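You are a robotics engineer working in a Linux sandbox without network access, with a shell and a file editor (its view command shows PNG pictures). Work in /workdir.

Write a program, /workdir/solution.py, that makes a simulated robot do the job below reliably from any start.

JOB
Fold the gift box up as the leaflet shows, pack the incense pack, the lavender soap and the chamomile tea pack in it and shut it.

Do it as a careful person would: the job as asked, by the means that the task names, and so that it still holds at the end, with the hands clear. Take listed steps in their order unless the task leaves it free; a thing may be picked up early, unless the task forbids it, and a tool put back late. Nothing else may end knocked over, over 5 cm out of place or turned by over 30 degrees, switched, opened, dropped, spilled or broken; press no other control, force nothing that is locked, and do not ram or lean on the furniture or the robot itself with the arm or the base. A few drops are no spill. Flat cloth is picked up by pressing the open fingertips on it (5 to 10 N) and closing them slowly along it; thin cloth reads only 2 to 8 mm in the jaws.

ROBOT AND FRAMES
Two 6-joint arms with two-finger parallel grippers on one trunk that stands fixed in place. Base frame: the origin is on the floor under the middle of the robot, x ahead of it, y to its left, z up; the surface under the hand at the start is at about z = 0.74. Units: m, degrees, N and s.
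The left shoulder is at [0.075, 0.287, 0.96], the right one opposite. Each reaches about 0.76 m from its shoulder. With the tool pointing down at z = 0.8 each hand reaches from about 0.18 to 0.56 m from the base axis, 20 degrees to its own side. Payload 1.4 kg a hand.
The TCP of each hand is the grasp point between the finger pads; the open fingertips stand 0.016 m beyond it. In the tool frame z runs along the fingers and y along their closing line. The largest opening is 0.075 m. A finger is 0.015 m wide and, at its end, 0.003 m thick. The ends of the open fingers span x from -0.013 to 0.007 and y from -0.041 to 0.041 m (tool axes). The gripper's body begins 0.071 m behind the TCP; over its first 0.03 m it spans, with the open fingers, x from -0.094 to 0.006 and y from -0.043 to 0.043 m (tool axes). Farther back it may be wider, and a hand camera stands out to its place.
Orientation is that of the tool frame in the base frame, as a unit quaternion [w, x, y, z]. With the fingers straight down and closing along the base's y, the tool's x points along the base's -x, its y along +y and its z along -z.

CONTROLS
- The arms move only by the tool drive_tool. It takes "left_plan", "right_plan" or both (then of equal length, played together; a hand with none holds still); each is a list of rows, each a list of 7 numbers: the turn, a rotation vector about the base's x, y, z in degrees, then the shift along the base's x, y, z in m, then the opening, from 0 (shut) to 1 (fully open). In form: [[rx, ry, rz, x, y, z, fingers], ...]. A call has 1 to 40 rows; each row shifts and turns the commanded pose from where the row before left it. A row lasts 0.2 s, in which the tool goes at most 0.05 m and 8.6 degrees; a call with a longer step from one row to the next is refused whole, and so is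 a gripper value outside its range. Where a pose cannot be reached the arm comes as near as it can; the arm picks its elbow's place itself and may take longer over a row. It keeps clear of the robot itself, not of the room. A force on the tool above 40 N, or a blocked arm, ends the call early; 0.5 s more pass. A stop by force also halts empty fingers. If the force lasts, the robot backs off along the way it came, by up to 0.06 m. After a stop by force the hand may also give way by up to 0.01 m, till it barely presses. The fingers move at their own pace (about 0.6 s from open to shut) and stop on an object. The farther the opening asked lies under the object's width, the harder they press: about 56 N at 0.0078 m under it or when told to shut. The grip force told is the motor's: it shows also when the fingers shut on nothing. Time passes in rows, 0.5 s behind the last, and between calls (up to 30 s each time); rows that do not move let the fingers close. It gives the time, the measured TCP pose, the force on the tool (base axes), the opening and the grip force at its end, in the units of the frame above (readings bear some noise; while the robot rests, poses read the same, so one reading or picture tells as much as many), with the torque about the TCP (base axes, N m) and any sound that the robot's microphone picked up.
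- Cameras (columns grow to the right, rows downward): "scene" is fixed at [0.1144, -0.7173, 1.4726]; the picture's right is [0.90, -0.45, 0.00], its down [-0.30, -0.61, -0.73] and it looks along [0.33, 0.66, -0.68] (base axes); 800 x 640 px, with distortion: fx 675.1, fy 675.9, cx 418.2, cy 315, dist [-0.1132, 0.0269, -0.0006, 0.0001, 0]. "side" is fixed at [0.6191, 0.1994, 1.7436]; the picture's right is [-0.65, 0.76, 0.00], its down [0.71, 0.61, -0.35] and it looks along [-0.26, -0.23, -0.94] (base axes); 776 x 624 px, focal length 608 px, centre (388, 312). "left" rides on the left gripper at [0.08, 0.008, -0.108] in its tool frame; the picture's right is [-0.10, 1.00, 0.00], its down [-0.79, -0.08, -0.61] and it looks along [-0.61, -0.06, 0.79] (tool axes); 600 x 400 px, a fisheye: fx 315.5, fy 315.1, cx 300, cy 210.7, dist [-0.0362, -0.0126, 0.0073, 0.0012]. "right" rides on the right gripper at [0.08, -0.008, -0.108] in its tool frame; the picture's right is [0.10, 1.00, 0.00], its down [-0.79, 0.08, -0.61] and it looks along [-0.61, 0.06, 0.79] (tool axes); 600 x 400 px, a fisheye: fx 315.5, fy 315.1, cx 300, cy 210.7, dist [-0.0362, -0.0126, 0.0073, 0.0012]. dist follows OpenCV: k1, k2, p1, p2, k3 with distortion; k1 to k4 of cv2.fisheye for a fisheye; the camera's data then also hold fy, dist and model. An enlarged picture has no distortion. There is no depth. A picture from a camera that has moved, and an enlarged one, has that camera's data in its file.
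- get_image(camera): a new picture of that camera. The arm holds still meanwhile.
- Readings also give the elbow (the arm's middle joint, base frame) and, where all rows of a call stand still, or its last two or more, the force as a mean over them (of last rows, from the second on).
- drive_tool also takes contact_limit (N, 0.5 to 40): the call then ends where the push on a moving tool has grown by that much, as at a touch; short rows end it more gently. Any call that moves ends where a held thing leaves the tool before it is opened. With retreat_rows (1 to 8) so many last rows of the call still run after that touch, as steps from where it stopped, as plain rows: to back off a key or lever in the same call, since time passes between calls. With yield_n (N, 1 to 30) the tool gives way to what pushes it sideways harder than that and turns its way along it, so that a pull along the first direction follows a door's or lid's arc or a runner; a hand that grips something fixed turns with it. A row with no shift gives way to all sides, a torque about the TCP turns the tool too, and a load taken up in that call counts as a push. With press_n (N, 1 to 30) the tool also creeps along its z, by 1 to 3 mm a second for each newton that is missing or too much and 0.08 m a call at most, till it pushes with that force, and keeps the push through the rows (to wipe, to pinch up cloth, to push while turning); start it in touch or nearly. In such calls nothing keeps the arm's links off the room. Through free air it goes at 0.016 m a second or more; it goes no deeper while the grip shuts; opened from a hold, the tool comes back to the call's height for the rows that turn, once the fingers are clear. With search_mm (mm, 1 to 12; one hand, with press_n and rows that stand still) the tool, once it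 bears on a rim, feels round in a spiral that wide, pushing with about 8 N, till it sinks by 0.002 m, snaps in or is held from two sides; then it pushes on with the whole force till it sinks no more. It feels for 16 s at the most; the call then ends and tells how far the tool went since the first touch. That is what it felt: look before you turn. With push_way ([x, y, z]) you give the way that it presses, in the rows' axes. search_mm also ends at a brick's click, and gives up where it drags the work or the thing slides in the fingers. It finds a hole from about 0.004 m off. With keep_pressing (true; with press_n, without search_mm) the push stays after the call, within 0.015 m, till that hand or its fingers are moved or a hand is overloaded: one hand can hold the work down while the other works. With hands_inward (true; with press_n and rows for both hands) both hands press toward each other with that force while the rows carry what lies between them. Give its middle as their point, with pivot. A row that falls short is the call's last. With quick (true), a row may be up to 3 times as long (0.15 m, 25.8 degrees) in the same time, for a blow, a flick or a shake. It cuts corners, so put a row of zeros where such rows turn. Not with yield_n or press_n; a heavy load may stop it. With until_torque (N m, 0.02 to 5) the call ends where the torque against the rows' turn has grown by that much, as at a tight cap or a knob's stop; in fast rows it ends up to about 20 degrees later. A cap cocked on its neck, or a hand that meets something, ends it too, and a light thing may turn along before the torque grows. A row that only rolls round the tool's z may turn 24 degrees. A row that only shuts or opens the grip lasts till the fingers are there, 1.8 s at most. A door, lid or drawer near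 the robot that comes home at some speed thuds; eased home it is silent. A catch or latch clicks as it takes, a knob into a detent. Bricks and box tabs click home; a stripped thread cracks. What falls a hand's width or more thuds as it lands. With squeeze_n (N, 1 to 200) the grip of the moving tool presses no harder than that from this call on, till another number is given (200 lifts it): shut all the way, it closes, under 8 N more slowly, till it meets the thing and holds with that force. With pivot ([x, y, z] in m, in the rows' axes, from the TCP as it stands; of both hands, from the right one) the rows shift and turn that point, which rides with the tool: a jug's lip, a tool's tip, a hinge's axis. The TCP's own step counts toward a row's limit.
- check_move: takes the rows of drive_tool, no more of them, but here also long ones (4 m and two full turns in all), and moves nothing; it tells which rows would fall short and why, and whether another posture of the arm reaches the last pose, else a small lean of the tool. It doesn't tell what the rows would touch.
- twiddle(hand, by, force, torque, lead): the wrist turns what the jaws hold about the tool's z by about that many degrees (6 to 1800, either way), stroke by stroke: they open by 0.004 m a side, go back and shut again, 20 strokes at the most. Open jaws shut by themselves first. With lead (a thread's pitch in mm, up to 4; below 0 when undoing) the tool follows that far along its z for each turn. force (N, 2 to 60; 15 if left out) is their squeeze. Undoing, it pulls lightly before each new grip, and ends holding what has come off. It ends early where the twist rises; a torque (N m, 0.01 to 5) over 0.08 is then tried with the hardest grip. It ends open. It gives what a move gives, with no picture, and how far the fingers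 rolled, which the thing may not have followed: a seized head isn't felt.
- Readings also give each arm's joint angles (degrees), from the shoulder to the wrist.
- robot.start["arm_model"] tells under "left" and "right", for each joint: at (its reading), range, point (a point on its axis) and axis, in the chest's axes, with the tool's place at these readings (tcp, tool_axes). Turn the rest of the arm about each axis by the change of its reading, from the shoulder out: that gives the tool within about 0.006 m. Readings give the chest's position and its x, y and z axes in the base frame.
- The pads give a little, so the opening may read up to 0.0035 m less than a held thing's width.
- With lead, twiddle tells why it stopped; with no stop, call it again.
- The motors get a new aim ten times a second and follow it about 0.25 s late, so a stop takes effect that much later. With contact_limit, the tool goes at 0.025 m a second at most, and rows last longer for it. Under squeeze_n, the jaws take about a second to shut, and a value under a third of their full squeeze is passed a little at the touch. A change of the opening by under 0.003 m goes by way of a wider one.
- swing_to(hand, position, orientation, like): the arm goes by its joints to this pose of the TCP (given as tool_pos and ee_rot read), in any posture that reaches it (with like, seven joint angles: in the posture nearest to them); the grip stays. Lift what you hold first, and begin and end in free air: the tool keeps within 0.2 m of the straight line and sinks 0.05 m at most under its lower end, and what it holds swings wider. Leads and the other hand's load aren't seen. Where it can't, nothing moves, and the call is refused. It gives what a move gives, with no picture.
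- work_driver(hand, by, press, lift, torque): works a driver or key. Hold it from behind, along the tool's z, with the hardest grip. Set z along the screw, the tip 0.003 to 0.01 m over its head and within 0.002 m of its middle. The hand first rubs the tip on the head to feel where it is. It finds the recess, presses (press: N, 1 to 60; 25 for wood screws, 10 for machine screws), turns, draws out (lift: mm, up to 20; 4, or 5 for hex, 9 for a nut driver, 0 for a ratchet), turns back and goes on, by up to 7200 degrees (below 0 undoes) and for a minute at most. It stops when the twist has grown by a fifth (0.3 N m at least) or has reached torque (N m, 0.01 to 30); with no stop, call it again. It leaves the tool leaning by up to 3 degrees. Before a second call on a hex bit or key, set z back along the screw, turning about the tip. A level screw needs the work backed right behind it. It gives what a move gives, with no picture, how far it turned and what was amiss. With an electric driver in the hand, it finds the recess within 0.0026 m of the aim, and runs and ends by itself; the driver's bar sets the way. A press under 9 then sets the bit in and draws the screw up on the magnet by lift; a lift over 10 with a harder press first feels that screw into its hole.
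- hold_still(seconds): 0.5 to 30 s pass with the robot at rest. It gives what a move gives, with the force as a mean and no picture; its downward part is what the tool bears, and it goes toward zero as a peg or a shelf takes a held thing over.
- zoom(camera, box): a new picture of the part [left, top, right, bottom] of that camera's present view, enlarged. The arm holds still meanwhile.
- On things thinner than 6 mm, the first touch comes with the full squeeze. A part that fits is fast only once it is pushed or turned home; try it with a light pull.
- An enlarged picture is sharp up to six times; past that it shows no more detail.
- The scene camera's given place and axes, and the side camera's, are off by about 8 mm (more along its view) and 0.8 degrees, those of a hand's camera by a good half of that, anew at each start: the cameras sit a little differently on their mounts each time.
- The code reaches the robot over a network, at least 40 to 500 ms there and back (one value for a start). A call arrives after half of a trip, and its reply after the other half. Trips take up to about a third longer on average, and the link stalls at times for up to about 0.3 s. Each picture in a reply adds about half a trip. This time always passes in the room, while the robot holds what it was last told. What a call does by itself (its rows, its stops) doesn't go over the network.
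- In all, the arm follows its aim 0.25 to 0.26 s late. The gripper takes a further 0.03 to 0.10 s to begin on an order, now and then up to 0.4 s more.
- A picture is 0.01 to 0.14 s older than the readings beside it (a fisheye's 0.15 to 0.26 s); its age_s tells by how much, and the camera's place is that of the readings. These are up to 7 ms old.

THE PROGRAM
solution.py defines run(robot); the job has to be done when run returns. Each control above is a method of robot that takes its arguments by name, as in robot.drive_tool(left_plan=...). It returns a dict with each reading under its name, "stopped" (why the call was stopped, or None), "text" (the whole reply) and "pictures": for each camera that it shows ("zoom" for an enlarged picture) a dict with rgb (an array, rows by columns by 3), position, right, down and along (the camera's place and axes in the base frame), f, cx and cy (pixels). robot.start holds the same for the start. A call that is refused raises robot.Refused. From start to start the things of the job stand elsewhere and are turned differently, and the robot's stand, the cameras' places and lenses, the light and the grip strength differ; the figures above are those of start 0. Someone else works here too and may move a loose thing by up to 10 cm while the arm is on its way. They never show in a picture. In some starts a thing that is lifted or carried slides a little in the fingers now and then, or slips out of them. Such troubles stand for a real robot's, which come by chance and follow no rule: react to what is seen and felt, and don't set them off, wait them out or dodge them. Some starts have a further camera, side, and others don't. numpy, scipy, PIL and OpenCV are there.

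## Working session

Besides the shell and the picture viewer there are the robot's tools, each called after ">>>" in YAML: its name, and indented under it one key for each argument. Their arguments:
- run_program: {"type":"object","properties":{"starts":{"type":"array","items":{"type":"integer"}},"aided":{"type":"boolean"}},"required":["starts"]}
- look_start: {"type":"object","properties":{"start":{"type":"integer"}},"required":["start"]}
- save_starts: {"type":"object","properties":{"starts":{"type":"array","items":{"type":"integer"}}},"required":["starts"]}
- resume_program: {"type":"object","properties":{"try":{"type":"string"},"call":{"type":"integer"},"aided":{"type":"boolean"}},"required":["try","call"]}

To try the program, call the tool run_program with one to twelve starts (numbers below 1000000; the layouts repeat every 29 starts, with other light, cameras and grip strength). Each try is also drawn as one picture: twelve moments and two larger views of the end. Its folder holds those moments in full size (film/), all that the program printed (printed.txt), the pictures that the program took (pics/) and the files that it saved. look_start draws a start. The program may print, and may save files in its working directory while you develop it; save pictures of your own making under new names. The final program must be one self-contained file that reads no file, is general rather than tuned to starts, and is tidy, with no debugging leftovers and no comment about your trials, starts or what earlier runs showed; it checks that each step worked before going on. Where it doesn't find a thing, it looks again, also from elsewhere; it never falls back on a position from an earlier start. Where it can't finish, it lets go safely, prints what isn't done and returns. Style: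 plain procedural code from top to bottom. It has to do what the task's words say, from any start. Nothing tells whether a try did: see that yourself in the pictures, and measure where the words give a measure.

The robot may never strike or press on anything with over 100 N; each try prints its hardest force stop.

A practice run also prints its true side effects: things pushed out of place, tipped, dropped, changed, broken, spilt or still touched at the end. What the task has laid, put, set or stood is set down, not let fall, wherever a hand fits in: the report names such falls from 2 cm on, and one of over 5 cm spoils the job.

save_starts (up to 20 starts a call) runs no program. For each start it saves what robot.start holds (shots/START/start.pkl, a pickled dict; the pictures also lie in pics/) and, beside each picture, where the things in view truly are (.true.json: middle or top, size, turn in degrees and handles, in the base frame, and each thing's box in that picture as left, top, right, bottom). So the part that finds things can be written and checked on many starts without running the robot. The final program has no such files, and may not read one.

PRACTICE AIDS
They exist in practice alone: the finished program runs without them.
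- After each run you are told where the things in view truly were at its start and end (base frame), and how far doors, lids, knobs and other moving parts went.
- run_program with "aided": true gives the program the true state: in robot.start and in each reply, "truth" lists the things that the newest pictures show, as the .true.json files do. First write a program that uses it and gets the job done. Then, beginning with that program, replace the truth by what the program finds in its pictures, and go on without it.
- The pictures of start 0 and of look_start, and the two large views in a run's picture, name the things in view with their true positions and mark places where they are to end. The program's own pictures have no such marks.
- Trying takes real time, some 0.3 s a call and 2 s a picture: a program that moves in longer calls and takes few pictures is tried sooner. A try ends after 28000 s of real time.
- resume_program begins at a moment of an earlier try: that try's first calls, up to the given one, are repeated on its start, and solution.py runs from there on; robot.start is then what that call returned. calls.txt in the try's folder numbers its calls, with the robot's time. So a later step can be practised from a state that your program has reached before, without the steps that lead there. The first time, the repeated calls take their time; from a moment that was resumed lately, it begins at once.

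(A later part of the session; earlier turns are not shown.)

>>> run_program:
  starts: [146,149,151,152,153,154,155,156,157,158,159,162]
  aided: true

```text
start 146: the program ran to its end; ended at 1014 s after 584 calls; force stops 1, the hardest at 40 N; side effects: none; picture: runs/076_start146/film.png
truly, at the start (base frame, m): gift box middle [0.319, -0.168, 0.741], turned 20.0 degrees; incense pack middle [0.575, -0.393, 0.75], turned 175.0 degrees; gift box inside top [0.318, -0.167, 0.743], turned 20.0 degrees; lavender soap middle [0.322, 0.242, 0.75], turned -42.0 degrees; chamomile tea pack middle [0.468, 0.146, 0.75], turned 41.0 degrees; gift box right lid wing middle [0.345, 0.065, 0.741], turned to 0.0 degrees (shut 90.0, open 0.0); gift box lid middle [0.247, 0.025, 0.741], turned to 0.0 degrees (shut 90.0, open 0.0); gift box lid flap middle [0.214, 0.115, 0.741], turned to 0.0 degrees (shut 90.0, open 0.0); gift box right back ear middle [0.391, -0.029, 0.741], turned to 0.0 degrees (shut 90.0, open 0.0); gift box left side middle [0.21, -0.208, 0.741], turned to 0.0 degrees (shut 90.0, open 0.0); gift box back wall middle [0.282, -0.069, 0.741], turned to -0.0 degrees (shut 90.0, open 0.0); gift box front wall middle [0.356, -0.267, 0.741], turned to -0.0 degrees (shut 90.0, open 0.0); gift box left back ear middle [0.174, -0.11, 0.741], turned to 0.0 degrees (shut 90.0, open 0.0); gift box left front ear middle [0.248, -0.309, 0.741], turned to -0.0 degrees (shut 90.0, open 0.0); gift box left lid wing middle [0.147, -0.008, 0.741], turned to 0.0 degrees (shut 90.0, open 0.0); gift box wall top middle [0.365, -0.293, 0.741], turned to -0.0 degrees (shut 90.0, open 0.0)
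truly, at the end (base frame, m): gift box middle [0.373, -0.048, 0.741], turned 13.0 degrees; incense pack middle [0.361, 0.003, 0.753], turned -168.0 degrees; gift box inside top [0.373, -0.046, 0.743], turned 13.0 degrees; chamomile tea pack middle [0.342, -0.073, 0.753], turned -77.0 degrees; gift box left front ear middle [0.33, -0.139, 0.766], turned to 89.6 degrees (shut 90.0, open 0.0); gift box wall top middle [0.391, -0.125, 0.79], turned to 81.1 degrees (shut 90.0, open 0.0); gift box front wall middle [0.392, -0.128, 0.766], turned to 89.5 degrees (shut 90.0, open 0.0); gift box inner wall middle [0.39, -0.121, 0.767], turned to 97.9 degrees (shut 90.0, open 0.0); gift box lid flap middle [0.389, -0.116, 0.765], turned to 85.5 degrees (shut 90.0, open 0.0); gift box left side middle [0.284, -0.069, 0.766], turned to 89.6 degrees (shut 90.0, open 0.0); gift box left lid wing middle [0.287, -0.064, 0.769], turned to 87.8 degrees (shut 90.0, open 0.0); gift box right front ear middle [0.452, -0.11, 0.766], turned to 89.6 degrees (shut 90.0, open 0.0); gift box lid middle [0.371, -0.041, 0.787], turned to 94.3 degrees (shut 90.0, open 0.0); gift box back wall middle [0.354, 0.032, 0.766], turned to 87.5 degrees (shut 90.0, open 0.0); gift box right back ear middle [0.418, 0.043, 0.766], turned to 89.4 degrees (shut 90.0, open 0.0); gift box left back ear middle [0.292, 0.013, 0.766], turned to 89.4 degrees (shut 90.0, open 0.0)
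truly, parts that move: gift box right lid wing turns from 90 (shut) to 0 (open) degrees: 0 at the start, 0 to 152.8 on the way, 89.3 at the end; gift box lid turns from 90 (shut) to 0 (open) degrees: 0 at the start, -0.8 to 94.3 on the way, 94.3 at the end; gift box lid flap turns from 90 (shut) to 0 (open) degrees: 0 at the start, -19.8 to 127 on the way, 85.5 at the end; gift box right back ear turns from 90 (shut) to 0 (open) degrees: 0 at the start, -29.4 to 148.2 on the way, 89.4 at the end; gift box left side turns from 90 (shut) to 0 (open) degrees: 0 at the start, 0 to 146 on the way, 89.6 at the end; gift box back wall turns from 90 (shut) to 0 (open) degrees: -0 at the start, -2.4 to 87.5 on the way, 87.5 at the end; gift box front wall turns from 90 (shut) to 0 (open) degrees: -0 at the start, -2.9 to 90.6 on the way, 89.5 at the end; gift box left back ear turns from 90 (shut) to 0 (open) degrees: 0 at the start, -23.3 to 147.3 on the way, 89.4 at the end
fold the near side up: the arm met something
The gift box is folded, packed and shut.

start 149: the program ran to its end; ended at 1242 s after 590 calls; force stops 0; side effects: none; picture: runs/076_start149/film.png
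truly, at the start (base frame, m): gift box middle [0.412, -0.119, 0.741], turned -22.0 degrees; incense pack middle [0.607, -0.142, 0.75], turned 90.0 degrees; gift box inside top [0.412, -0.117, 0.743], turned -22.0 degrees; lavender soap middle [0.522, 0.397, 0.75], turned 76.0 degrees; chamomile tea pack middle [0.395, 0.322, 0.75], turned 87.0 degrees; gift box left lid wing middle [0.393, 0.115, 0.741], turned to 0.0 degrees (shut 90.0, open 0.0); gift box left back ear middle [0.344, 0.022, 0.741], turned to 0.0 degrees (shut 90.0, open 0.0); gift box lid flap middle [0.525, 0.162, 0.741], turned to 0.0 degrees (shut 90.0, open 0.0); gift box lid middle [0.489, 0.073, 0.741], turned to 0.0 degrees (shut 90.0, open 0.0); gift box back wall middle [0.451, -0.021, 0.741], turned to -0.0 degrees (shut 90.0, open 0.0); gift box inner wall middle [0.352, -0.267, 0.741], turned to 0.0 degrees (shut 90.0, open 0.0); gift box left side middle [0.304, -0.075, 0.741], turned to 0.0 degrees (shut 90.0, open 0.0); gift box right lid wing middle [0.588, 0.036, 0.741], turned to 0.0 degrees (shut 90.0, open 0.0); gift box wall top middle [0.362, -0.242, 0.741], turned to -0.0 degrees (shut 90.0, open 0.0); gift box front wall middle [0.372, -0.217, 0.741], turned to -0.0 degrees (shut 90.0, open 0.0); teal t-shirt middle [0.409, -0.722, 0.789]
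truly, at the end (base frame, m): gift box middle [0.38, -0.042, 0.741], turned 12.0 degrees; incense pack middle [0.369, 0.011, 0.753], turned 12.0 degrees; gift box inside top [0.38, -0.04, 0.743], turned 12.0 degrees; lavender soap middle [0.42, -0.048, 0.753], turned -78.0 degrees; chamomile tea pack middle [0.346, -0.062, 0.753], turned -78.0 degrees; gift box left front ear middle [0.335, -0.131, 0.766], turned to 89.6 degrees (shut 90.0, open 0.0); gift box wall top middle [0.396, -0.119, 0.79], turned to 80.8 degrees (shut 90.0, open 0.0); gift box front wall middle [0.396, -0.122, 0.766], turned to 89.5 degrees (shut 90.0, open 0.0); gift box inner wall middle [0.395, -0.115, 0.767], turned to 98.2 degrees (shut 90.0, open 0.0); gift box lid flap middle [0.394, -0.111, 0.764], turned to 84.9 degrees (shut 90.0, open 0.0); gift box left side middle [0.29, -0.06, 0.766], turned to 89.7 degrees (shut 90.0, open 0.0); gift box left lid wing middle [0.293, -0.055, 0.768], turned to 88.7 degrees (shut 90.0, open 0.0); gift box right front ear middle [0.457, -0.106, 0.766], turned to 89.6 degrees (shut 90.0, open 0.0); gift box lid middle [0.378, -0.035, 0.786], turned to 94.8 degrees (shut 90.0, open 0.0); gift box back wall middle [0.363, 0.039, 0.766], turned to 87.5 degrees (shut 90.0, open 0.0); gift box left back ear middle [0.301, 0.022, 0.766], turned to 89.4 degrees (shut 90.0, open 0.0)
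truly, parts that move: gift box left lid wing turns from 90 (shut) to 0 (open) degrees: 0 at the start, -0.3 to 150.8 on the way, 88.7 at the end; gift box left back ear turns from 90 (shut) to 0 (open) degrees: 0 at the start, -27.8 to 147.8 on the way, 89.4 at the end; gift box lid flap turns from 90 (shut) to 0 (open) degrees: 0 at the start, -20 to 119.8 on the way, 84.9 at the end; gift box lid turns from 90 (shut) to 0 (open) degrees: 0 at the start, -1.2 to 94.8 on the way, 94.8 at the end; gift box back wall turns from 90 (shut) to 0 (open) degrees: -0 at the start, -1.6 to 90.5 on the way, 87.5 at the end; gift box inner wall turns from 90 (shut) to 0 (open) degrees: 0 at the start, 0 to 107.7 on the way, 98.2 at the end; gift box left side turns from 90 (shut) to 0 (open) degrees: 0 at the start, 0 to 147.9 on the way, 89.7 at the end; gift box right lid wing turns from 90 (shut) to 0 (open) degrees: 0 at the start, -1.2 to 152.6 on the way, 87.8 at the end
clear the incense pack out of the way: it slipped out of the fingers
The gift box is folded, packed and shut.

start 151: the program ran to its end; ended at 1147 s after 549 calls; force stops 0; side effects: none; picture: runs/076_start151/film.png
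truly, at the start (base frame, m): gift box middle [0.309, -0.069, 0.741], turned 22.0 degrees; incense pack middle [0.638, -0.322, 0.75], turned 168.0 degrees; gift box inside top [0.309, -0.067, 0.743], turned 22.0 degrees; lavender soap middle [0.229, 0.347, 0.75], turned -73.0 degrees; chamomile tea pack middle [0.466, 0.374, 0.75], turned -74.0 degrees; gift box front wall middle [0.35, -0.166, 0.741], turned to -0.0 degrees (shut 90.0, open 0.0); gift box right side middle [0.416, -0.024, 0.741], turned to 0.0 degrees (shut 90.0, open 0.0); gift box wall top middle [0.36, -0.192, 0.741], turned to -0.0 degrees (shut 90.0, open 0.0); gift box back wall middle [0.269, 0.029, 0.741], turned to -0.0 degrees (shut 90.0, open 0.0); gift box left side middle [0.203, -0.113, 0.741], turned to 0.0 degrees (shut 90.0, open 0.0); gift box right front ear middle [0.457, -0.124, 0.741], turned to -0.0 degrees (shut 90.0, open 0.0); gift box inner wall middle [0.371, -0.217, 0.741], turned to 0.0 degrees (shut 90.0, open 0.0); gift box right lid wing middle [0.327, 0.165, 0.741], turned to 0.0 degrees (shut 90.0, open 0.0); gift box left front ear middle [0.244, -0.212, 0.741], turned to -0.0 degrees (shut 90.0, open 0.0); gift box right back ear middle [0.376, 0.073, 0.741], turned to 0.0 degrees (shut 90.0, open 0.0); gift box lid middle [0.231, 0.122, 0.741], turned to 0.0 degrees (shut 90.0, open 0.0)
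truly, at the end (base frame, m): gift box middle [0.382, -0.043, 0.741], turned 9.0 degrees; incense pack middle [0.37, 0.012, 0.753], turned -171.0 degrees; gift box inside top [0.382, -0.041, 0.743], turned 9.0 degrees; lavender soap middle [0.424, -0.053, 0.753], turned -80.0 degrees; chamomile tea pack middle [0.35, -0.065, 0.753], turned -80.0 degrees; gift box left front ear middle [0.334, -0.131, 0.766], turned to 89.6 degrees (shut 90.0, open 0.0); gift box wall top middle [0.395, -0.12, 0.79], turned to 79.5 degrees (shut 90.0, open 0.0); gift box front wall middle [0.396, -0.124, 0.766], turned to 89.5 degrees (shut 90.0, open 0.0); gift box inner wall middle [0.395, -0.117, 0.767], turned to 99.5 degrees (shut 90.0, open 0.0); gift box lid flap middle [0.394, -0.112, 0.764], turned to 85.2 degrees (shut 90.0, open 0.0); gift box left side middle [0.292, -0.058, 0.766], turned to 89.7 degrees (shut 90.0, open 0.0); gift box left lid wing middle [0.295, -0.053, 0.768], turned to 88.3 degrees (shut 90.0, open 0.0); gift box right front ear middle [0.457, -0.11, 0.766], turned to 89.6 degrees (shut 90.0, open 0.0); gift box lid middle [0.381, -0.036, 0.786], turned to 94.6 degrees (shut 90.0, open 0.0); gift box back wall middle [0.369, 0.038, 0.766], turned to 87.7 degrees (shut 90.0, open 0.0); gift box right back ear middle [0.433, 0.045, 0.766], turned to 89.4 degrees (shut 90.0, open 0.0)
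truly, parts that move: gift box front wall turns from 90 (shut) to 0 (open) degrees: -0 at the start, -2.4 to 90.6 on the way, 89.5 at the end; gift box right side turns from 90 (shut) to 0 (open) degrees: 0 at the start, 0 to 148.8 on the way, 89.6 at the end; gift box wall top turns from 90 (shut) to 0 (open) degrees: -0 at the start, -0.1 to 98.2 on the way, 79.5 at the end; gift box back wall turns from 90 (shut) to 0 (open) degrees: -0 at the start, -1.9 to 89.5 on the way, 87.7 at the end; gift box left side turns from 90 (shut) to 0 (open) degrees: 0 at the start, 0 to 147.9 on the way, 89.7 at the end; gift box right front ear turns from 90 (shut) to 0 (open) degrees: -0 at the start, -30.3 to 149.6 on the way, 89.6 at the end; gift box inner wall turns from 90 (shut) to 0 (open) degrees: 0 at the start, 0 to 110.5 on the way, 99.5 at the end; gift box right lid wing turns from 90 (shut) to 0 (open) degrees: 0 at the start, -0.5 to 152.5 on the way, 87.8 at the end
The gift box is folded, packed and shut.

start 152: the program ran to its end; ended at 1095 s after 576 calls; force stops 0; side effects: none; picture: runs/076_start152/film.png
truly, at the start (base frame, m): gift box middle [0.43, -0.194, 0.741], turned 16.0 degrees; incense pack middle [0.512, -0.454, 0.75], turned 154.0 degrees; gift box inside top [0.429, -0.192, 0.743], turned 16.0 degrees; lavender soap middle [0.605, 0.142, 0.75], turned -29.0 degrees; chamomile tea pack middle [0.438, 0.267, 0.75], turned 171.0 degrees; gift box left front ear middle [0.349, -0.33, 0.741], turned to -0.0 degrees (shut 90.0, open 0.0); gift box front wall middle [0.46, -0.296, 0.741], turned to -0.0 degrees (shut 90.0, open 0.0); gift box left side middle [0.319, -0.227, 0.741], turned to 0.0 degrees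 (shut 90.0, open 0.0); gift box wall top middle [0.467, -0.322, 0.741], turned to -0.0 degrees (shut 90.0, open 0.0); gift box inner wall middle [0.475, -0.348, 0.741], turned to 0.0 degrees (shut 90.0, open 0.0); gift box left back ear middle [0.289, -0.126, 0.741], turned to 0.0 degrees (shut 90.0, open 0.0); gift box back wall middle [0.4, -0.093, 0.741], turned to -0.0 degrees (shut 90.0, open 0.0); gift box right front ear middle [0.571, -0.265, 0.741], turned to -0.0 degrees (shut 90.0, open 0.0); gift box right side middle [0.541, -0.161, 0.741], turned to 0.0 degrees (shut 90.0, open 0.0); gift box right back ear middle [0.511, -0.061, 0.741], turned to 0.0 degrees (shut 90.0, open 0.0); gift box left lid wing middle [0.27, -0.023, 0.741], turned to 0.0 degrees (shut 90.0, open 0.0)
truly, at the end (base frame, m): gift box middle [0.379, -0.045, 0.741], turned 10.0 degrees; incense pack middle [0.369, 0.012, 0.753], turned -169.0 degrees; gift box inside top [0.379, -0.043, 0.743], turned 10.0 degrees; lavender soap middle [0.421, -0.049, 0.753], turned -80.0 degrees; chamomile tea pack middle [0.347, -0.067, 0.753], turned 101.0 degrees; gift box left front ear middle [0.332, -0.133, 0.766], turned to 89.6 degrees (shut 90.0, open 0.0); gift box wall top middle [0.393, -0.122, 0.79], turned to 81.1 degrees (shut 90.0, open 0.0); gift box front wall middle [0.394, -0.126, 0.766], turned to 89.5 degrees (shut 90.0, open 0.0); gift box inner wall middle [0.393, -0.119, 0.767], turned to 98.0 degrees (shut 90.0, open 0.0); gift box lid flap middle [0.392, -0.114, 0.764], turned to 84.9 degrees (shut 90.0, open 0.0); gift box left side middle [0.289, -0.061, 0.766], turned to 89.6 degrees (shut 90.0, open 0.0); gift box right front ear middle [0.455, -0.111, 0.766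], turned to 89.6 degrees (shut 90.0, open 0.0); gift box left lid wing middle [0.292, -0.056, 0.768], turned to 88.6 degrees (shut 90.0, open 0.0); gift box lid middle [0.378, -0.038, 0.786], turned to 94.8 degrees (shut 90.0, open 0.0); gift box back wall middle [0.365, 0.036, 0.766], turned to 87.5 degrees (shut 90.0, open 0.0); gift box left back ear middle [0.302, 0.021, 0.766], turned to 89.6 degrees (shut 90.0, open 0.0)
truly, parts that move: gift box left front ear turns from 90 (shut) to 0 (open) degrees: -0 at the start, -26.4 to 147.8 on the way, 89.6 at the end; gift box front wall turns from 90 (shut) to 0 (open) degrees: -0 at the start, -1.8 to 90.8 on the way, 89.5 at the end; gift box left side turns from 90 (shut) to 0 (open) degrees: 0 at the start, 0 to 147.2 on the way, 89.6 at the end; gift box wall top turns from 90 (shut) to 0 (open) degrees: -0 at the start, -0.1 to 97.5 on the way, 81.1 at the end; gift box inner wall turns from 90 (shut) to 0 (open) degrees: 0 at the start, 0 to 107.7 on the way, 98 at the end; gift box left back ear turns from 90 (shut) to 0 (open) degrees: 0 at the start, -26.9 to 148.8 on the way, 89.6 at the end; gift box back wall turns from 90 (shut) to 0 (open) degrees: -0 at the start, -1.6 to 90.5 on the way, 87.5 at the end; gift box right front ear turns from 90 (shut) to 0 (open) degrees: -0 at the start, -41 to 149.7 on the way, 89.6 at the end
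The gift box is folded, packed and shut.

start 153: the program ran to its end; ended at 1178 s after 591 calls; force stops 0; side effects: none; picture: runs/076_start153/film.png
truly, at the start (base frame, m): gift box middle [0.466, -0.063, 0.741], turned 0.0 degrees; incense pack middle [0.674, -0.307, 0.75], turned -110.0 degrees; gift box inside top [0.466, -0.062, 0.743], turned 0.0 degrees; lavender soap middle [0.602, 0.245, 0.75], turned -53.0 degrees; chamomile tea pack middle [0.407, 0.349, 0.75], turned 97.0 degrees; gift box lid flap middle [0.466, 0.239, 0.741], turned to 0.0 degrees (shut 90.0, open 0.0); gift box left lid wing middle [0.361, 0.146, 0.741], turned to 0.0 degrees (shut 90.0, open 0.0); teal t-shirt middle [0.409, -0.672, 0.789]; gift box lid middle [0.466, 0.143, 0.741], turned to 0.0 degrees (shut 90.0, open 0.0); rope basket middle [0.417, -0.695, 0.78], turned -90.0 degrees; gift box left back ear middle [0.35, 0.042, 0.741], turned to 0.0 degrees (shut 90.0, open 0.0); gift box right lid wing middle [0.571, 0.146, 0.741], turned to 0.0 degrees (shut 90.0, open 0.0); gift box back wall middle [0.466, 0.042, 0.741], turned to -0.0 degrees (shut 90.0, open 0.0); gift box right back ear middle [0.581, 0.042, 0.741], turned to 0.0 degrees (shut 90.0, open 0.0); gift box left side middle [0.35, -0.063, 0.741], turned to 0.0 degrees (shut 90.0, open 0.0); gift box inner wall middle [0.465, -0.223, 0.741], turned to 0.0 degrees (shut 90.0, open 0.0)
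truly, at the end (base frame, m): gift box middle [0.384, -0.051, 0.741], turned 8.0 degrees; incense pack middle [0.377, 0.003, 0.753], turned -172.0 degrees; gift box inside top [0.384, -0.05, 0.743], turned 8.0 degrees; lavender soap middle [0.424, -0.055, 0.753], turned -82.0 degrees; chamomile tea pack middle [0.348, -0.067, 0.753], turned -83.0 degrees; gift box left front ear middle [0.334, -0.138, 0.766], turned to 89.6 degrees (shut 90.0, open 0.0); gift box wall top middle [0.396, -0.129, 0.79], turned to 80.8 degrees (shut 90.0, open 0.0); gift box front wall middle [0.396, -0.132, 0.766], turned to 89.5 degrees (shut 90.0, open 0.0); gift box inner wall middle [0.395, -0.125, 0.767], turned to 98.3 degrees (shut 90.0, open 0.0); gift box lid flap middle [0.394, -0.121, 0.763], turned to 84.8 degrees (shut 90.0, open 0.0); gift box left side middle [0.294, -0.065, 0.766], turned to 89.8 degrees (shut 90.0, open 0.0); gift box right front ear middle [0.457, -0.12, 0.766], turned to 89.6 degrees (shut 90.0, open 0.0); gift box left lid wing middle [0.297, -0.059, 0.768], turned to 88.4 degrees (shut 90.0, open 0.0); gift box lid middle [0.383, -0.044, 0.786], turned to 94.9 degrees (shut 90.0, open 0.0); gift box back wall middle [0.373, 0.03, 0.766], turned to 87.5 degrees (shut 90.0, open 0.0); gift box left back ear middle [0.309, 0.017, 0.766], turned to 89.4 degrees (shut 90.0, open 0.0)
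truly, parts that move: gift box lid flap turns from 90 (shut) to 0 (open) degrees: 0 at the start, -17.3 to 120 on the way, 84.8 at the end; gift box left lid wing turns from 90 (shut) to 0 (open) degrees: 0 at the start, -0.9 to 152.4 on the way, 88.4 at the end; gift box lid turns from 90 (shut) to 0 (open) degrees: 0 at the start, -0.8 to 94.9 on the way, 94.9 at the end; gift box left back ear turns from 90 (shut) to 0 (open) degrees: 0 at the start, -27.8 to 147.9 on the way, 89.4 at the end; gift box right lid wing turns from 90 (shut) to 0 (open) degrees: 0 at the start, 0 to 154.4 on the way, 89.1 at the end; gift box back wall turns from 90 (shut) to 0 (open) degrees: -0 at the start, -1.5 to 90.5 on the way, 87.5 at the end; gift box right back ear turns from 90 (shut) to 0 (open) degrees: 0 at the start, -48.9 to 149.2 on the way, 89.4 at the end; gift box left side turns from 90 (shut) to 0 (open) degrees: 0 at the start, 0 to 148.1 on the way, 89.8 at the end
The gift box is folded, packed and shut.

start 154: the program ran to its end; ended at 1124 s after 595 calls; force stops 0; side effects: none; picture: runs/076_start154/film.png
truly, at the start (base frame, m): gift box middle [0.417, -0.185, 0.741], turned 21.0 degrees; incense pack middle [0.468, -0.439, 0.75], turned 4.0 degrees; gift box inside top [0.417, -0.183, 0.743], turned 21.0 degrees; lavender soap middle [0.438, 0.322, 0.75], turned -64.0 degrees; chamomile tea pack middle [0.597, 0.279, 0.75], turned -81.0 degrees; gift box left back ear middle [0.272, -0.128, 0.741], turned to 0.0 degrees (shut 90.0, open 0.0); gift box left side middle [0.309, -0.227, 0.741], turned to 0.0 degrees (shut 90.0, open 0.0); gift box back wall middle [0.379, -0.086, 0.741], turned to -0.0 degrees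 (shut 90.0, open 0.0); gift box left lid wing middle [0.244, -0.028, 0.741], turned to 0.0 degrees (shut 90.0, open 0.0); gift box left front ear middle [0.348, -0.327, 0.741], turned to -0.0 degrees (shut 90.0, open 0.0); gift box lid middle [0.343, 0.007, 0.741], turned to 0.0 degrees (shut 90.0, open 0.0); gift box front wall middle [0.455, -0.284, 0.741], turned to -0.0 degrees (shut 90.0, open 0.0); gift box wall top middle [0.465, -0.309, 0.741], turned to -0.0 degrees (shut 90.0, open 0.0); gift box right back ear middle [0.487, -0.045, 0.741], turned to 0.0 degrees (shut 90.0, open 0.0); gift box right side middle [0.525, -0.143, 0.741], turned to 0.0 degrees (shut 90.0, open 0.0); gift box inner wall middle [0.475, -0.334, 0.741], turned to 0.0 degrees (shut 90.0, open 0.0)
truly, at the end (base frame, m): gift box middle [0.378, -0.034, 0.741], turned 12.0 degrees; incense pack middle [0.368, 0.019, 0.753], turned 11.0 degrees; gift box inside top [0.377, -0.032, 0.743], turned 12.0 degrees; lavender soap middle [0.421, -0.037, 0.753], turned -78.0 degrees; chamomile tea pack middle [0.347, -0.057, 0.753], turned -78.0 degrees; gift box left front ear middle [0.333, -0.123, 0.766], turned to 89.6 degrees (shut 90.0, open 0.0); gift box wall top middle [0.394, -0.11, 0.79], turned to 80.1 degrees (shut 90.0, open 0.0); gift box front wall middle [0.395, -0.114, 0.766], turned to 89.5 degrees (shut 90.0, open 0.0); gift box inner wall middle [0.393, -0.107, 0.767], turned to 98.9 degrees (shut 90.0, open 0.0); gift box lid flap middle [0.392, -0.102, 0.763], turned to 84.8 degrees (shut 90.0, open 0.0); gift box left side middle [0.288, -0.053, 0.766], turned to 90.0 degrees (shut 90.0, open 0.0); gift box left lid wing middle [0.291, -0.047, 0.768], turned to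 89.2 degrees (shut 90.0, open 0.0); gift box right front ear middle [0.455, -0.097, 0.766], turned to 89.6 degrees (shut 90.0, open 0.0); gift box lid middle [0.376, -0.027, 0.786], turned to 94.9 degrees (shut 90.0, open 0.0); gift box back wall middle [0.36, 0.047, 0.766], turned to 87.5 degrees (shut 90.0, open 0.0); gift box left back ear middle [0.298, 0.03, 0.765], turned to 89.4 degrees (shut 90.0, open 0.0)
truly, parts that move: gift box left back ear turns from 90 (shut) to 0 (open) degrees: 0 at the start, -32 to 150.1 on the way, 89.4 at the end; gift box left side turns from 90 (shut) to 0 (open) degrees: 0 at the start, 0 to 149 on the way, 90 at the end; gift box back wall turns from 90 (shut) to 0 (open) degrees: -0 at the start, -3.4 to 90.4 on the way, 87.5 at the end; gift box left lid wing turns from 90 (shut) to 0 (open) degrees: 0 at the start, -0.8 to 152.9 on the way, 89.2 at the end; gift box left front ear turns from 90 (shut) to 0 (open) degrees: -0 at the start, -31.4 to 149.9 on the way, 89.6 at the end; gift box lid turns from 90 (shut) to 0 (open) degrees: 0 at the start, -0.8 to 94.9 on the way, 94.9 at the end; gift box front wall turns from 90 (shut) to 0 (open) degrees: -0 at the start, -3.7 to 90.8 on the way, 89.5 at the end; gift box wall top turns from 90 (shut) to 0 (open) degrees: -0 at the start, -0.1 to 98.1 on the way, 80.1 at the end
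The gift box is folded, packed and shut.

start 155: the program ran to its end; ended at 1017 s after 590 calls; force stops 0; side effects: none; picture: runs/076_start155/film.png
truly, at the start (base frame, m): gift box middle [0.324, -0.172, 0.741], turned -29.0 degrees; incense pack middle [0.411, -0.492, 0.75], turned -139.0 degrees; gift box inside top [0.325, -0.171, 0.743], turned -29.0 degrees; lavender soap middle [0.524, 0.14, 0.75], turned -47.0 degrees; chamomile tea pack middle [0.401, 0.219, 0.75], turned 104.0 degrees; gift box right side middle [0.425, -0.229, 0.741], turned to 0.0 degrees (shut 90.0, open 0.0); gift box front wall middle [0.272, -0.264, 0.741], turned to -0.0 degrees (shut 90.0, open 0.0); gift box right front ear middle [0.372, -0.322, 0.741], turned to -0.0 degrees (shut 90.0, open 0.0); gift box wall top middle [0.259, -0.288, 0.741], turned to -0.0 degrees (shut 90.0, open 0.0); gift box left lid wing middle [0.335, 0.062, 0.741], turned to 0.0 degrees (shut 90.0, open 0.0); gift box left back ear middle [0.275, -0.024, 0.741], turned to 0.0 degrees (shut 90.0, open 0.0); gift box right back ear middle [0.476, -0.137, 0.741], turned to 0.0 degrees (shut 90.0, open 0.0); gift box back wall middle [0.376, -0.08, 0.741], turned to -0.0 degrees (shut 90.0, open 0.0); gift box inner wall middle [0.246, -0.312, 0.741], turned to 0.0 degrees (shut 90.0, open 0.0); gift box left side middle [0.223, -0.115, 0.741], turned to 0.0 degrees (shut 90.0, open 0.0); gift box left front ear middle [0.171, -0.209, 0.741], turned to -0.0 degrees (shut 90.0, open 0.0)
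truly, at the end (base frame, m): gift box middle [0.377, -0.04, 0.741], turned 10.0 degrees; incense pack middle [0.366, 0.013, 0.753], turned -170.0 degrees; gift box inside top [0.377, -0.038, 0.743], turned 10.0 degrees; lavender soap middle [0.419, -0.049, 0.753], turned -81.0 degrees; chamomile tea pack middle [0.344, -0.059, 0.753], turned 100.0 degrees; gift box left front ear middle [0.329, -0.128, 0.766], turned to 89.6 degrees (shut 90.0, open 0.0); gift box wall top middle [0.391, -0.117, 0.79], turned to 82.1 degrees (shut 90.0, open 0.0); gift box front wall middle [0.391, -0.121, 0.766], turned to 89.5 degrees (shut 90.0, open 0.0); gift box inner wall middle [0.39, -0.114, 0.767], turned to 96.9 degrees (shut 90.0, open 0.0); gift box lid flap middle [0.389, -0.109, 0.764], turned to 84.9 degrees (shut 90.0, open 0.0); gift box left side middle [0.287, -0.056, 0.766], turned to 89.9 degrees (shut 90.0, open 0.0); gift box right front ear middle [0.452, -0.106, 0.766], turned to 89.6 degrees (shut 90.0, open 0.0); gift box left lid wing middle [0.29, -0.051, 0.768], turned to 87.8 degrees (shut 90.0, open 0.0); gift box lid middle [0.376, -0.033, 0.786], turned to 94.8 degrees (shut 90.0, open 0.0); gift box back wall middle [0.363, 0.041, 0.766], turned to 87.5 degrees (shut 90.0, open 0.0); gift box left back ear middle [0.3, 0.026, 0.765], turned to 89.4 degrees (shut 90.0, open 0.0)
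truly, parts that move: gift box right side turns from 90 (shut) to 0 (open) degrees: 0 at the start, 0 to 150.8 on the way, 90 at the end; gift box front wall turns from 90 (shut) to 0 (open) degrees: -0 at the start, -0.9 to 90.6 on the way, 89.5 at the end; gift box right front ear turns from 90 (shut) to 0 (open) degrees: -0 at the start, -39 to 150.9 on the way, 89.6 at the end; gift box wall top turns from 90 (shut) to 0 (open) degrees: -0 at the start, -0.1 to 97.7 on the way, 82.1 at the end; gift box left lid wing turns from 90 (shut) to 0 (open) degrees: 0 at the start, -1.3 to 151.3 on the way, 87.8 at the end; gift box left back ear turns from 90 (shut) to 0 (open) degrees: 0 at the start, -27.8 to 148.9 on the way, 89.4 at the end; gift box right back ear turns from 90 (shut) to 0 (open) degrees: 0 at the start, -39.5 to 149.2 on the way, 89.4 at the end; gift box back wall turns from 90 (shut) to 0 (open) degrees: -0 at the start, -1.5 to 90.5 on the way, 87.5 at the end
The gift box is folded, packed and shut.

start 156: the program ran to its end; ended at 1028 s after 536 calls; force stops 0; side effects: none; picture: runs/076_start156/film.png
truly, at the start (base frame, m): gift box middle [0.332, -0.084, 0.741], turned 17.0 degrees; incense pack middle [0.399, -0.343, 0.75], turned 145.0 degrees; gift box inside top [0.332, -0.083, 0.743], turned 17.0 degrees; lavender soap middle [0.586, 0.015, 0.75], turned 48.0 degrees; chamomile tea pack middle [0.542, 0.39, 0.75], turned 51.0 degrees; gift box wall top middle [0.371, -0.212, 0.741], turned to -0.0 degrees (shut 90.0, open 0.0); gift box inner wall middle [0.378, -0.238, 0.741], turned to 0.0 degrees (shut 90.0, open 0.0); gift box front wall middle [0.363, -0.186, 0.741], turned to -0.0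 degrees (shut 90.0, open 0.0); gift box left front ear middle [0.253, -0.22, 0.741], turned to -0.0 degrees (shut 90.0, open 0.0); gift box right front ear middle [0.474, -0.154, 0.741], turned to -0.0 degrees (shut 90.0, open 0.0); gift box lid middle [0.273, 0.113, 0.741], turned to 0.0 degrees (shut 90.0, open 0.0); gift box back wall middle [0.302, 0.017, 0.741], turned to -0.0 degrees (shut 90.0, open 0.0); gift box left side middle [0.222, -0.118, 0.741], turned to 0.0 degrees (shut 90.0, open 0.0); gift box right side middle [0.443, -0.051, 0.741], turned to 0.0 degrees (shut 90.0, open 0.0); gift box left lid wing middle [0.171, 0.086, 0.741], turned to 0.0 degrees (shut 90.0, open 0.0); gift box left back ear middle [0.192, -0.017, 0.741], turned to 0.0 degrees (shut 90.0, open 0.0)
truly, at the end (base frame, m): gift box middle [0.379, -0.046, 0.741], turned 12.0 degrees; incense pack middle [0.367, 0.005, 0.753], turned -168.0 degrees; gift box inside top [0.378, -0.045, 0.743], turned 12.0 degrees; lavender soap middle [0.425, -0.051, 0.753], turned 102.0 degrees; chamomile tea pack middle [0.346, -0.065, 0.753], turned -78.0 degrees; gift box left front ear middle [0.334, -0.136, 0.766], turned to 89.6 degrees (shut 90.0, open 0.0); gift box wall top middle [0.395, -0.123, 0.79], turned to 80.8 degrees (shut 90.0, open 0.0); gift box front wall middle [0.396, -0.126, 0.766], turned to 89.5 degrees (shut 90.0, open 0.0); gift box inner wall middle [0.395, -0.119, 0.767], turned to 98.2 degrees (shut 90.0, open 0.0); gift box lid flap middle [0.394, -0.115, 0.765], turned to 85.5 degrees (shut 90.0, open 0.0); gift box left side middle [0.289, -0.066, 0.766], turned to 89.7 degrees (shut 90.0, open 0.0); gift box left lid wing middle [0.292, -0.061, 0.769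], turned to 87.8 degrees (shut 90.0, open 0.0); gift box right front ear middle [0.456, -0.11, 0.765], turned to 89.6 degrees (shut 90.0, open 0.0); gift box lid middle [0.377, -0.039, 0.787], turned to 94.2 degrees (shut 90.0, open 0.0); gift box back wall middle [0.361, 0.034, 0.766], turned to 87.5 degrees (shut 90.0, open 0.0); gift box left back ear middle [0.299, 0.017, 0.766], turned to 89.4 degrees (shut 90.0, open 0.0)
truly, parts that move: gift box wall top turns from 90 (shut) to 0 (open) degrees: -0 at the start, -0.2 to 98.1 on the way, 80.8 at the end; gift box inner wall turns from 90 (shut) to 0 (open) degrees: 0 at the start, 0 to 110.7 on the way, 98.2 at the end; gift box front wall turns from 90 (shut) to 0 (open) degrees: -0 at the start, -2.2 to 90.6 on the way, 89.5 at the end; gift box left front ear turns from 90 (shut) to 0 (open) degrees: -0 at the start, -22.9 to 148.5 on the way, 89.6 at the end; gift box right front ear turns from 90 (shut) to 0 (open) degrees: -0 at the start, -50.6 to 148.8 on the way, 89.6 at the end; gift box lid turns from 90 (shut) to 0 (open) degrees: 0 at the start, -0.6 to 94.2 on the way, 94.2 at the end; gift box back wall turns from 90 (shut) to 0 (open) degrees: -0 at the start, -4.3 to 90.5 on the way, 87.5 at the end; gift box left side turns from 90 (shut) to 0 (open) degrees: 0 at the start, 0 to 146 on the way, 89.7 at the end
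The gift box is folded, packed and shut.

start 157: the program ran to its end; ended at 1388 s after 726 calls; force stops 0; side effects: none; picture: runs/076_start157/film.png
truly, at the start (base frame, m): gift box middle [0.454, -0.124, 0.741], turned 23.0 degrees; incense pack middle [0.463, -0.372, 0.75], turned -160.0 degrees; gift box inside top [0.453, -0.122, 0.743], turned 23.0 degrees; lavender soap middle [0.352, 0.222, 0.75], turned -178.0 degrees; chamomile tea pack middle [0.461, 0.258, 0.75], turned -82.0 degrees; gift box left side middle [0.347, -0.169, 0.741], turned to 0.0 degrees (shut 90.0, open 0.0); gift box lid middle [0.373, 0.066, 0.741], turned to 0.0 degrees (shut 90.0, open 0.0); gift box lid flap middle [0.336, 0.155, 0.741], turned to 0.0 degrees (shut 90.0, open 0.0); gift box left lid wing middle [0.275, 0.028, 0.741], turned to 0.0 degrees (shut 90.0, open 0.0); gift box left back ear middle [0.306, -0.072, 0.741], turned to 0.0 degrees (shut 90.0, open 0.0); gift box left front ear middle [0.389, -0.268, 0.741], turned to -0.0 degrees (shut 90.0, open 0.0); gift box back wall middle [0.412, -0.026, 0.741], turned to -0.0 degrees (shut 90.0, open 0.0); gift box right lid wing middle [0.469, 0.11, 0.741], turned to 0.0 degrees (shut 90.0, open 0.0); gift box front wall middle [0.495, -0.221, 0.741], turned to -0.0 degrees (shut 90.0, open 0.0); gift box wall top middle [0.505, -0.246, 0.741], turned to -0.0 degrees (shut 90.0, open 0.0); gift box inner wall middle [0.516, -0.271, 0.741], turned to 0.0 degrees (shut 90.0, open 0.0)
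truly, at the end (base frame, m): gift box middle [0.381, -0.05, 0.741], turned 9.0 degrees; incense pack middle [0.374, 0.004, 0.753], turned -171.0 degrees; gift box inside top [0.381, -0.048, 0.743], turned 9.0 degrees; lavender soap middle [0.422, -0.058, 0.753], turned 100.0 degrees; chamomile tea pack middle [0.351, -0.073, 0.753], turned -80.0 degrees; gift box left front ear middle [0.333, -0.137, 0.766], turned to 89.6 degrees (shut 90.0, open 0.0); gift box wall top middle [0.394, -0.127, 0.79], turned to 81.8 degrees (shut 90.0, open 0.0); gift box front wall middle [0.395, -0.131, 0.766], turned to 89.5 degrees (shut 90.0, open 0.0); gift box inner wall middle [0.394, -0.124, 0.767], turned to 97.2 degrees (shut 90.0, open 0.0); gift box lid flap middle [0.393, -0.119, 0.764], turned to 85.2 degrees (shut 90.0, open 0.0); gift box left side middle [0.291, -0.065, 0.766], turned to 89.8 degrees (shut 90.0, open 0.0); gift box left lid wing middle [0.295, -0.059, 0.768], turned to 89.8 degrees (shut 90.0, open 0.0); gift box right front ear middle [0.456, -0.117, 0.766], turned to 89.6 degrees (shut 90.0, open 0.0); gift box lid middle [0.38, -0.043, 0.787], turned to 94.6 degrees (shut 90.0, open 0.0); gift box back wall middle [0.368, 0.032, 0.766], turned to 87.5 degrees (shut 90.0, open 0.0); gift box left back ear middle [0.305, 0.017, 0.766], turned to 89.4 degrees (shut 90.0, open 0.0)
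truly, parts that move: gift box left side turns from 90 (shut) to 0 (open) degrees: 0 at the start, 0 to 148.8 on the way, 89.8 at the end; gift box lid turns from 90 (shut) to 0 (open) degrees: 0 at the start, -0.7 to 94.6 on the way, 94.6 at the end; gift box lid flap turns from 90 (shut) to 0 (open) degrees: 0 at the start, -19.8 to 119.7 on the way, 85.2 at the end; gift box left lid wing turns from 90 (shut) to 0 (open) degrees: 0 at the start, 0 to 151.9 on the way, 89.8 at the end; gift box left back ear turns from 90 (shut) to 0 (open) degrees: 0 at the start, -31 to 149.6 on the way, 89.4 at the end; gift box left front ear turns from 90 (shut) to 0 (open) degrees: -0 at the start, -30.4 to 147.1 on the way, 89.6 at the end; gift box back wall turns from 90 (shut) to 0 (open) degrees: -0 at the start, -1.6 to 90.5 on the way, 87.5 at the end; gift box right lid wing turns from 90 (shut) to 0 (open) degrees: 0 at the start, -1.5 to 152.3 on the way, 87.8 at the end
fold the far side up: the ear slid out of the fingers
fold the near side up: the ear slid out of the fingers
The gift box is folded, packed and shut.

start 158: the program ran to its end; ended at 1068 s after 589 calls; force stops 0; side effects: none; picture: runs/076_start158/film.png
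truly, at the start (base frame, m): gift box middle [0.481, -0.05, 0.741], turned 163.0 degrees; incense pack middle [0.616, -0.328, 0.75], turned 11.0 degrees; gift box inside top [0.481, -0.052, 0.743], turned 163.0 degrees; lavender soap middle [0.322, 0.289, 0.75], turned 126.0 degrees; chamomile tea pack middle [0.553, 0.314, 0.75], turned -132.0 degrees; gift box right back ear middle [0.341, -0.118, 0.741], turned to 0.0 degrees (shut 90.0, open 0.0); gift box right front ear middle [0.401, 0.086, 0.741], turned to -0.0 degrees (shut 90.0, open 0.0); gift box right lid wing middle [0.321, -0.221, 0.741], turned to 0.0 degrees (shut 90.0, open 0.0); gift box right side middle [0.371, -0.017, 0.741], turned to 0.0 degrees (shut 90.0, open 0.0); gift box back wall middle [0.451, -0.152, 0.741], turned to -0.0 degrees (shut 90.0, open 0.0); gift box lid middle [0.423, -0.248, 0.741], turned to 0.0 degrees (shut 90.0, open 0.0); gift box inner wall middle [0.527, 0.103, 0.741], turned to 0.0 degrees (shut 90.0, open 0.0); gift box wall top middle [0.52, 0.077, 0.741], turned to -0.0 degrees (shut 90.0, open 0.0); gift box front wall middle [0.512, 0.051, 0.741], turned to -0.0 degrees (shut 90.0, open 0.0); gift box lid flap middle [0.395, -0.34, 0.741], turned to 0.0 degrees (shut 90.0, open 0.0); gift box left back ear middle [0.562, -0.184, 0.741], turned to 0.0 degrees (shut 90.0, open 0.0)
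truly, at the end (base frame, m): gift box middle [0.377, 0.046, 0.741], turned 169.0 degrees; incense pack middle [0.368, -0.002, 0.753], turned -11.0 degrees; gift box inside top [0.377, 0.044, 0.743], turned 169.0 degrees; lavender soap middle [0.419, 0.056, 0.753], turned 79.0 degrees; chamomile tea pack middle [0.346, 0.07, 0.753], turned 79.0 degrees; gift box right front ear middle [0.331, 0.135, 0.766], turned to 89.6 degrees (shut 90.0, open 0.0); gift box wall top middle [0.392, 0.123, 0.79], turned to 80.1 degrees (shut 90.0, open 0.0); gift box front wall middle [0.393, 0.126, 0.766], turned to 89.5 degrees (shut 90.0, open 0.0); gift box inner wall middle [0.391, 0.119, 0.767], turned to 98.9 degrees (shut 90.0, open 0.0); gift box lid flap middle [0.391, 0.115, 0.763], turned to 84.8 degrees (shut 90.0, open 0.0); gift box right side middle [0.287, 0.063, 0.766], turned to 89.7 degrees (shut 90.0, open 0.0); gift box right lid wing middle [0.29, 0.058, 0.768], turned to 87.8 degrees (shut 90.0, open 0.0); gift box left front ear middle [0.453, 0.111, 0.766], turned to 89.6 degrees (shut 90.0, open 0.0); gift box lid middle [0.376, 0.039, 0.786], turned to 94.9 degrees (shut 90.0, open 0.0); gift box back wall middle [0.361, -0.035, 0.766], turned to 87.5 degrees (shut 90.0, open 0.0); gift box right back ear middle [0.299, -0.019, 0.766], turned to 89.4 degrees (shut 90.0, open 0.0)
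truly, parts that move: gift box right back ear turns from 90 (shut) to 0 (open) degrees: 0 at the start, -25 to 147.6 on the way, 89.4 at the end; gift box right front ear turns from 90 (shut) to 0 (open) degrees: -0 at the start, -24.6 to 149.4 on the way, 89.6 at the end; gift box right lid wing turns from 90 (shut) to 0 (open) degrees: 0 at the start, -0.5 to 149.5 on the way, 87.8 at the end; gift box right side turns from 90 (shut) to 0 (open) degrees: 0 at the start, 0 to 146.6 on the way, 89.7 at the end; gift box back wall turns from 90 (shut) to 0 (open) degrees: -0 at the start, -4.4 to 90.5 on the way, 87.5 at the end; gift box lid turns from 90 (shut) to 0 (open) degrees: 0 at the start, -0.6 to 94.9 on the way, 94.9 at the end; gift box inner wall turns from 90 (shut) to 0 (open) degrees: 0 at the start, 0 to 110.1 on the way, 98.9 at the end; gift box wall top turns from 90 (shut) to 0 (open) degrees: -0 at the start, -0.3 to 98.2 on the way, 80.1 at the end
The gift box is folded, packed and shut.

start 159: the program ran to its end; ended at 948 s after 535 calls; force stops 0; side effects: none; picture: runs/076_start159/film.png
truly, at the start (base frame, m): gift box middle [0.376, -0.025, 0.741], turned 38.0 degrees; incense pack middle [0.407, -0.29, 0.75], turned -155.0 degrees; gift box inside top [0.375, -0.023, 0.743], turned 38.0 degrees; lavender soap middle [0.623, 0.206, 0.75], turned -23.0 degrees; chamomile tea pack middle [0.477, 0.365, 0.75], turned -57.0 degrees; gift box left side middle [0.285, -0.096, 0.741], turned to 0.0 degrees (shut 90.0, open 0.0); gift box left front ear middle [0.352, -0.18, 0.741], turned to -0.0 degrees (shut 90.0, open 0.0); gift box lid middle [0.248, 0.137, 0.741], turned to -0.0 degrees (shut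 90.0, open 0.0); gift box right lid wing middle [0.329, 0.205, 0.741], turned to 0.0 degrees (shut 90.0, open 0.0); gift box back wall middle [0.31, 0.058, 0.741], turned to -0.0 degrees (shut 90.0, open 0.0); gift box right back ear middle [0.401, 0.13, 0.741], turned to 0.0 degrees (shut 90.0, open 0.0); gift box front wall middle [0.441, -0.108, 0.741], turned to -0.0 degrees (shut 90.0, open 0.0); gift box wall top middle [0.458, -0.129, 0.741], turned to -0.0 degrees (shut 90.0, open 0.0); gift box left back ear middle [0.22, -0.014, 0.741], turned to 0.0 degrees (shut 90.0, open 0.0); gift box lid flap middle [0.188, 0.213, 0.741], turned to 0.0 degrees (shut 90.0, open 0.0); gift box inner wall middle [0.475, -0.15, 0.741], turned to -0.0 degrees (shut 90.0, open 0.0)
truly, at the end (base frame, m): gift box middle [0.384, -0.052, 0.741], turned 10.0 degrees; gift box inside top [0.384, -0.05, 0.743], turned 10.0 degrees; lavender soap middle [0.426, -0.058, 0.753], turned -80.0 degrees; chamomile tea pack middle [0.349, -0.074, 0.753], turned -80.0 degrees; gift box left front ear middle [0.337, -0.14, 0.766], turned to 89.6 degrees (shut 90.0, open 0.0); gift box wall top middle [0.398, -0.129, 0.79], turned to 80.5 degrees (shut 90.0, open 0.0); gift box front wall middle [0.399, -0.132, 0.766], turned to 89.5 degrees (shut 90.0, open 0.0); gift box inner wall middle [0.398, -0.125, 0.767], turned to 98.5 degrees (shut 90.0, open 0.0); gift box lid flap middle [0.397, -0.121, 0.764], turned to 85.2 degrees (shut 90.0, open 0.0); gift box left side middle [0.294, -0.068, 0.766], turned to 89.6 degrees (shut 90.0, open 0.0); gift box left lid wing middle [0.297, -0.063, 0.768], turned to 88.6 degrees (shut 90.0, open 0.0); gift box right front ear middle [0.46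, -0.118, 0.766], turned to 89.6 degrees (shut 90.0, open 0.0); gift box lid middle [0.383, -0.045, 0.787], turned to 94.6 degrees (shut 90.0, open 0.0); gift box back wall middle [0.37, 0.03, 0.766], turned to 87.5 degrees (shut 90.0, open 0.0); gift box left back ear middle [0.307, 0.014, 0.766], turned to 89.4 degrees (shut 90.0, open 0.0); gift box right back ear middle [0.434, 0.037, 0.766], turned to 89.4 degrees (shut 90.0, open 0.0)
truly, parts that move: gift box left side turns from 90 (shut) to 0 (open) degrees: 0 at the start, 0 to 146.2 on the way, 89.6 at the end; gift box left front ear turns from 90 (shut) to 0 (open) degrees: -0 at the start, -23.5 to 149.1 on the way, 89.6 at the end; gift box lid turns from 90 (shut) to 0 (open) degrees: -0 at the start, -0.9 to 94.6 on the way, 94.6 at the end; gift box right lid wing turns from 90 (shut) to 0 (open) degrees: 0 at the start, -0.8 to 153.3 on the way, 88 at the end; gift box back wall turns from 90 (shut) to 0 (open) degrees: -0 at the start, -2.4 to 90.5 on the way, 87.5 at the end; gift box right back ear turns from 90 (shut) to 0 (open) degrees: 0 at the start, -36.5 to 149.2 on the way, 89.4 at the end; gift box front wall turns from 90 (shut) to 0 (open) degrees: -0 at the start, -2.8 to 90.6 on the way, 89.5 at the end; gift box wall top turns from 90 (shut) to 0 (open) degrees: -0 at the start, -0 to 97.9 on the way, 80.5 at the end
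The gift box is folded, packed and shut.

start 162: the program ran to its end; ended at 1141 s after 616 calls; force stops 0; side effects: none; picture: runs/076_start162/film.png
truly, at the start (base frame, m): gift box middle [0.437, -0.092, 0.741], turned 13.0 degrees; incense pack middle [0.551, -0.36, 0.75], turned 59.0 degrees; gift box inside top [0.437, -0.091, 0.743], turned 13.0 degrees; lavender soap middle [0.644, 0.256, 0.75], turned 103.0 degrees; chamomile tea pack middle [0.477, 0.294, 0.75], turned 168.0 degrees; gift box lid flap middle [0.368, 0.202, 0.741], turned to 0.0 degrees (shut 90.0, open 0.0); gift box left lid wing middle [0.287, 0.087, 0.741], turned to 0.0 degrees (shut 90.0, open 0.0); gift box lid middle [0.39, 0.108, 0.741], turned to 0.0 degrees (shut 90.0, open 0.0); gift box left back ear middle [0.301, -0.016, 0.741], turned to 0.0 degrees (shut 90.0, open 0.0); teal t-shirt middle [0.409, -0.772, 0.789]; gift box back wall middle [0.413, 0.011, 0.741], turned to -0.0 degrees (shut 90.0, open 0.0); gift box right lid wing middle [0.492, 0.136, 0.741], turned to 0.0 degrees (shut 90.0, open 0.0); rope basket middle [0.417, -0.795, 0.78], turned -90.0 degrees; gift box right back ear middle [0.526, 0.037, 0.741], turned to 0.0 degrees (shut 90.0, open 0.0); gift box left side middle [0.325, -0.119, 0.741], turned to 0.0 degrees (shut 90.0, open 0.0); gift box left front ear middle [0.35, -0.223, 0.741], turned to -0.0 degrees (shut 90.0, open 0.0)
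truly, at the end (base frame, m): gift box middle [0.38, -0.044, 0.741], turned 11.0 degrees; incense pack middle [0.367, 0.006, 0.753], turned 12.0 degrees; gift box inside top [0.379, -0.042, 0.743], turned 11.0 degrees; lavender soap middle [0.421, -0.042, 0.753], turned 101.0 degrees; chamomile tea pack middle [0.347, -0.065, 0.753], turned 101.0 degrees; gift box left front ear middle [0.334, -0.133, 0.766], turned to 89.6 degrees (shut 90.0, open 0.0); gift box wall top middle [0.395, -0.121, 0.79], turned to 79.9 degrees (shut 90.0, open 0.0); gift box front wall middle [0.396, -0.124, 0.766], turned to 89.5 degrees (shut 90.0, open 0.0); gift box inner wall middle [0.394, -0.117, 0.767], turned to 99.1 degrees (shut 90.0, open 0.0); gift box lid flap middle [0.394, -0.112, 0.763], turned to 84.8 degrees (shut 90.0, open 0.0); gift box left side middle [0.29, -0.062, 0.766], turned to 89.7 degrees (shut 90.0, open 0.0); gift box left lid wing middle [0.293, -0.056, 0.768], turned to 87.8 degrees (shut 90.0, open 0.0); gift box right front ear middle [0.456, -0.108, 0.765], turned to 89.6 degrees (shut 90.0, open 0.0); gift box lid middle [0.378, -0.037, 0.786], turned to 94.9 degrees (shut 90.0, open 0.0); gift box back wall middle [0.363, 0.037, 0.766], turned to 87.5 degrees (shut 90.0, open 0.0); gift box left back ear middle [0.301, 0.021, 0.766], turned to 89.4 degrees (shut 90.0, open 0.0)
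truly, parts that move: gift box lid flap turns from 90 (shut) to 0 (open) degrees: 0 at the start, -16.8 to 120.6 on the way, 84.8 at the end; gift box left lid wing turns from 90 (shut) to 0 (open) degrees: 0 at the start, -0.7 to 148.8 on the way, 87.8 at the end; gift box lid turns from 90 (shut) to 0 (open) degrees: 0 at the start, -1.1 to 94.9 on the way, 94.9 at the end; gift box left back ear turns from 90 (shut) to 0 (open) degrees: 0 at the start, -18.7 to 148.3 on the way, 89.4 at the end; gift box back wall turns from 90 (shut) to 0 (open) degrees: -0 at the start, -1.6 to 90.5 on the way, 87.5 at the end; gift box right lid wing turns from 90 (shut) to 0 (open) degrees: 0 at the start, 0 to 153.2 on the way, 89.3 at the end; gift box right back ear turns from 90 (shut) to 0 (open) degrees: 0 at the start, -46.6 to 148.4 on the way, 89.4 at the end; gift box left side turns from 90 (shut) to 0 (open) degrees: 0 at the start, 0 to 144.3 on the way, 89.7 at the end
clear the lavender soap out of the way: a finger landed on something
clear the lavender soap out of the way: it has come down on something
The gift box is folded, packed and shut.
```

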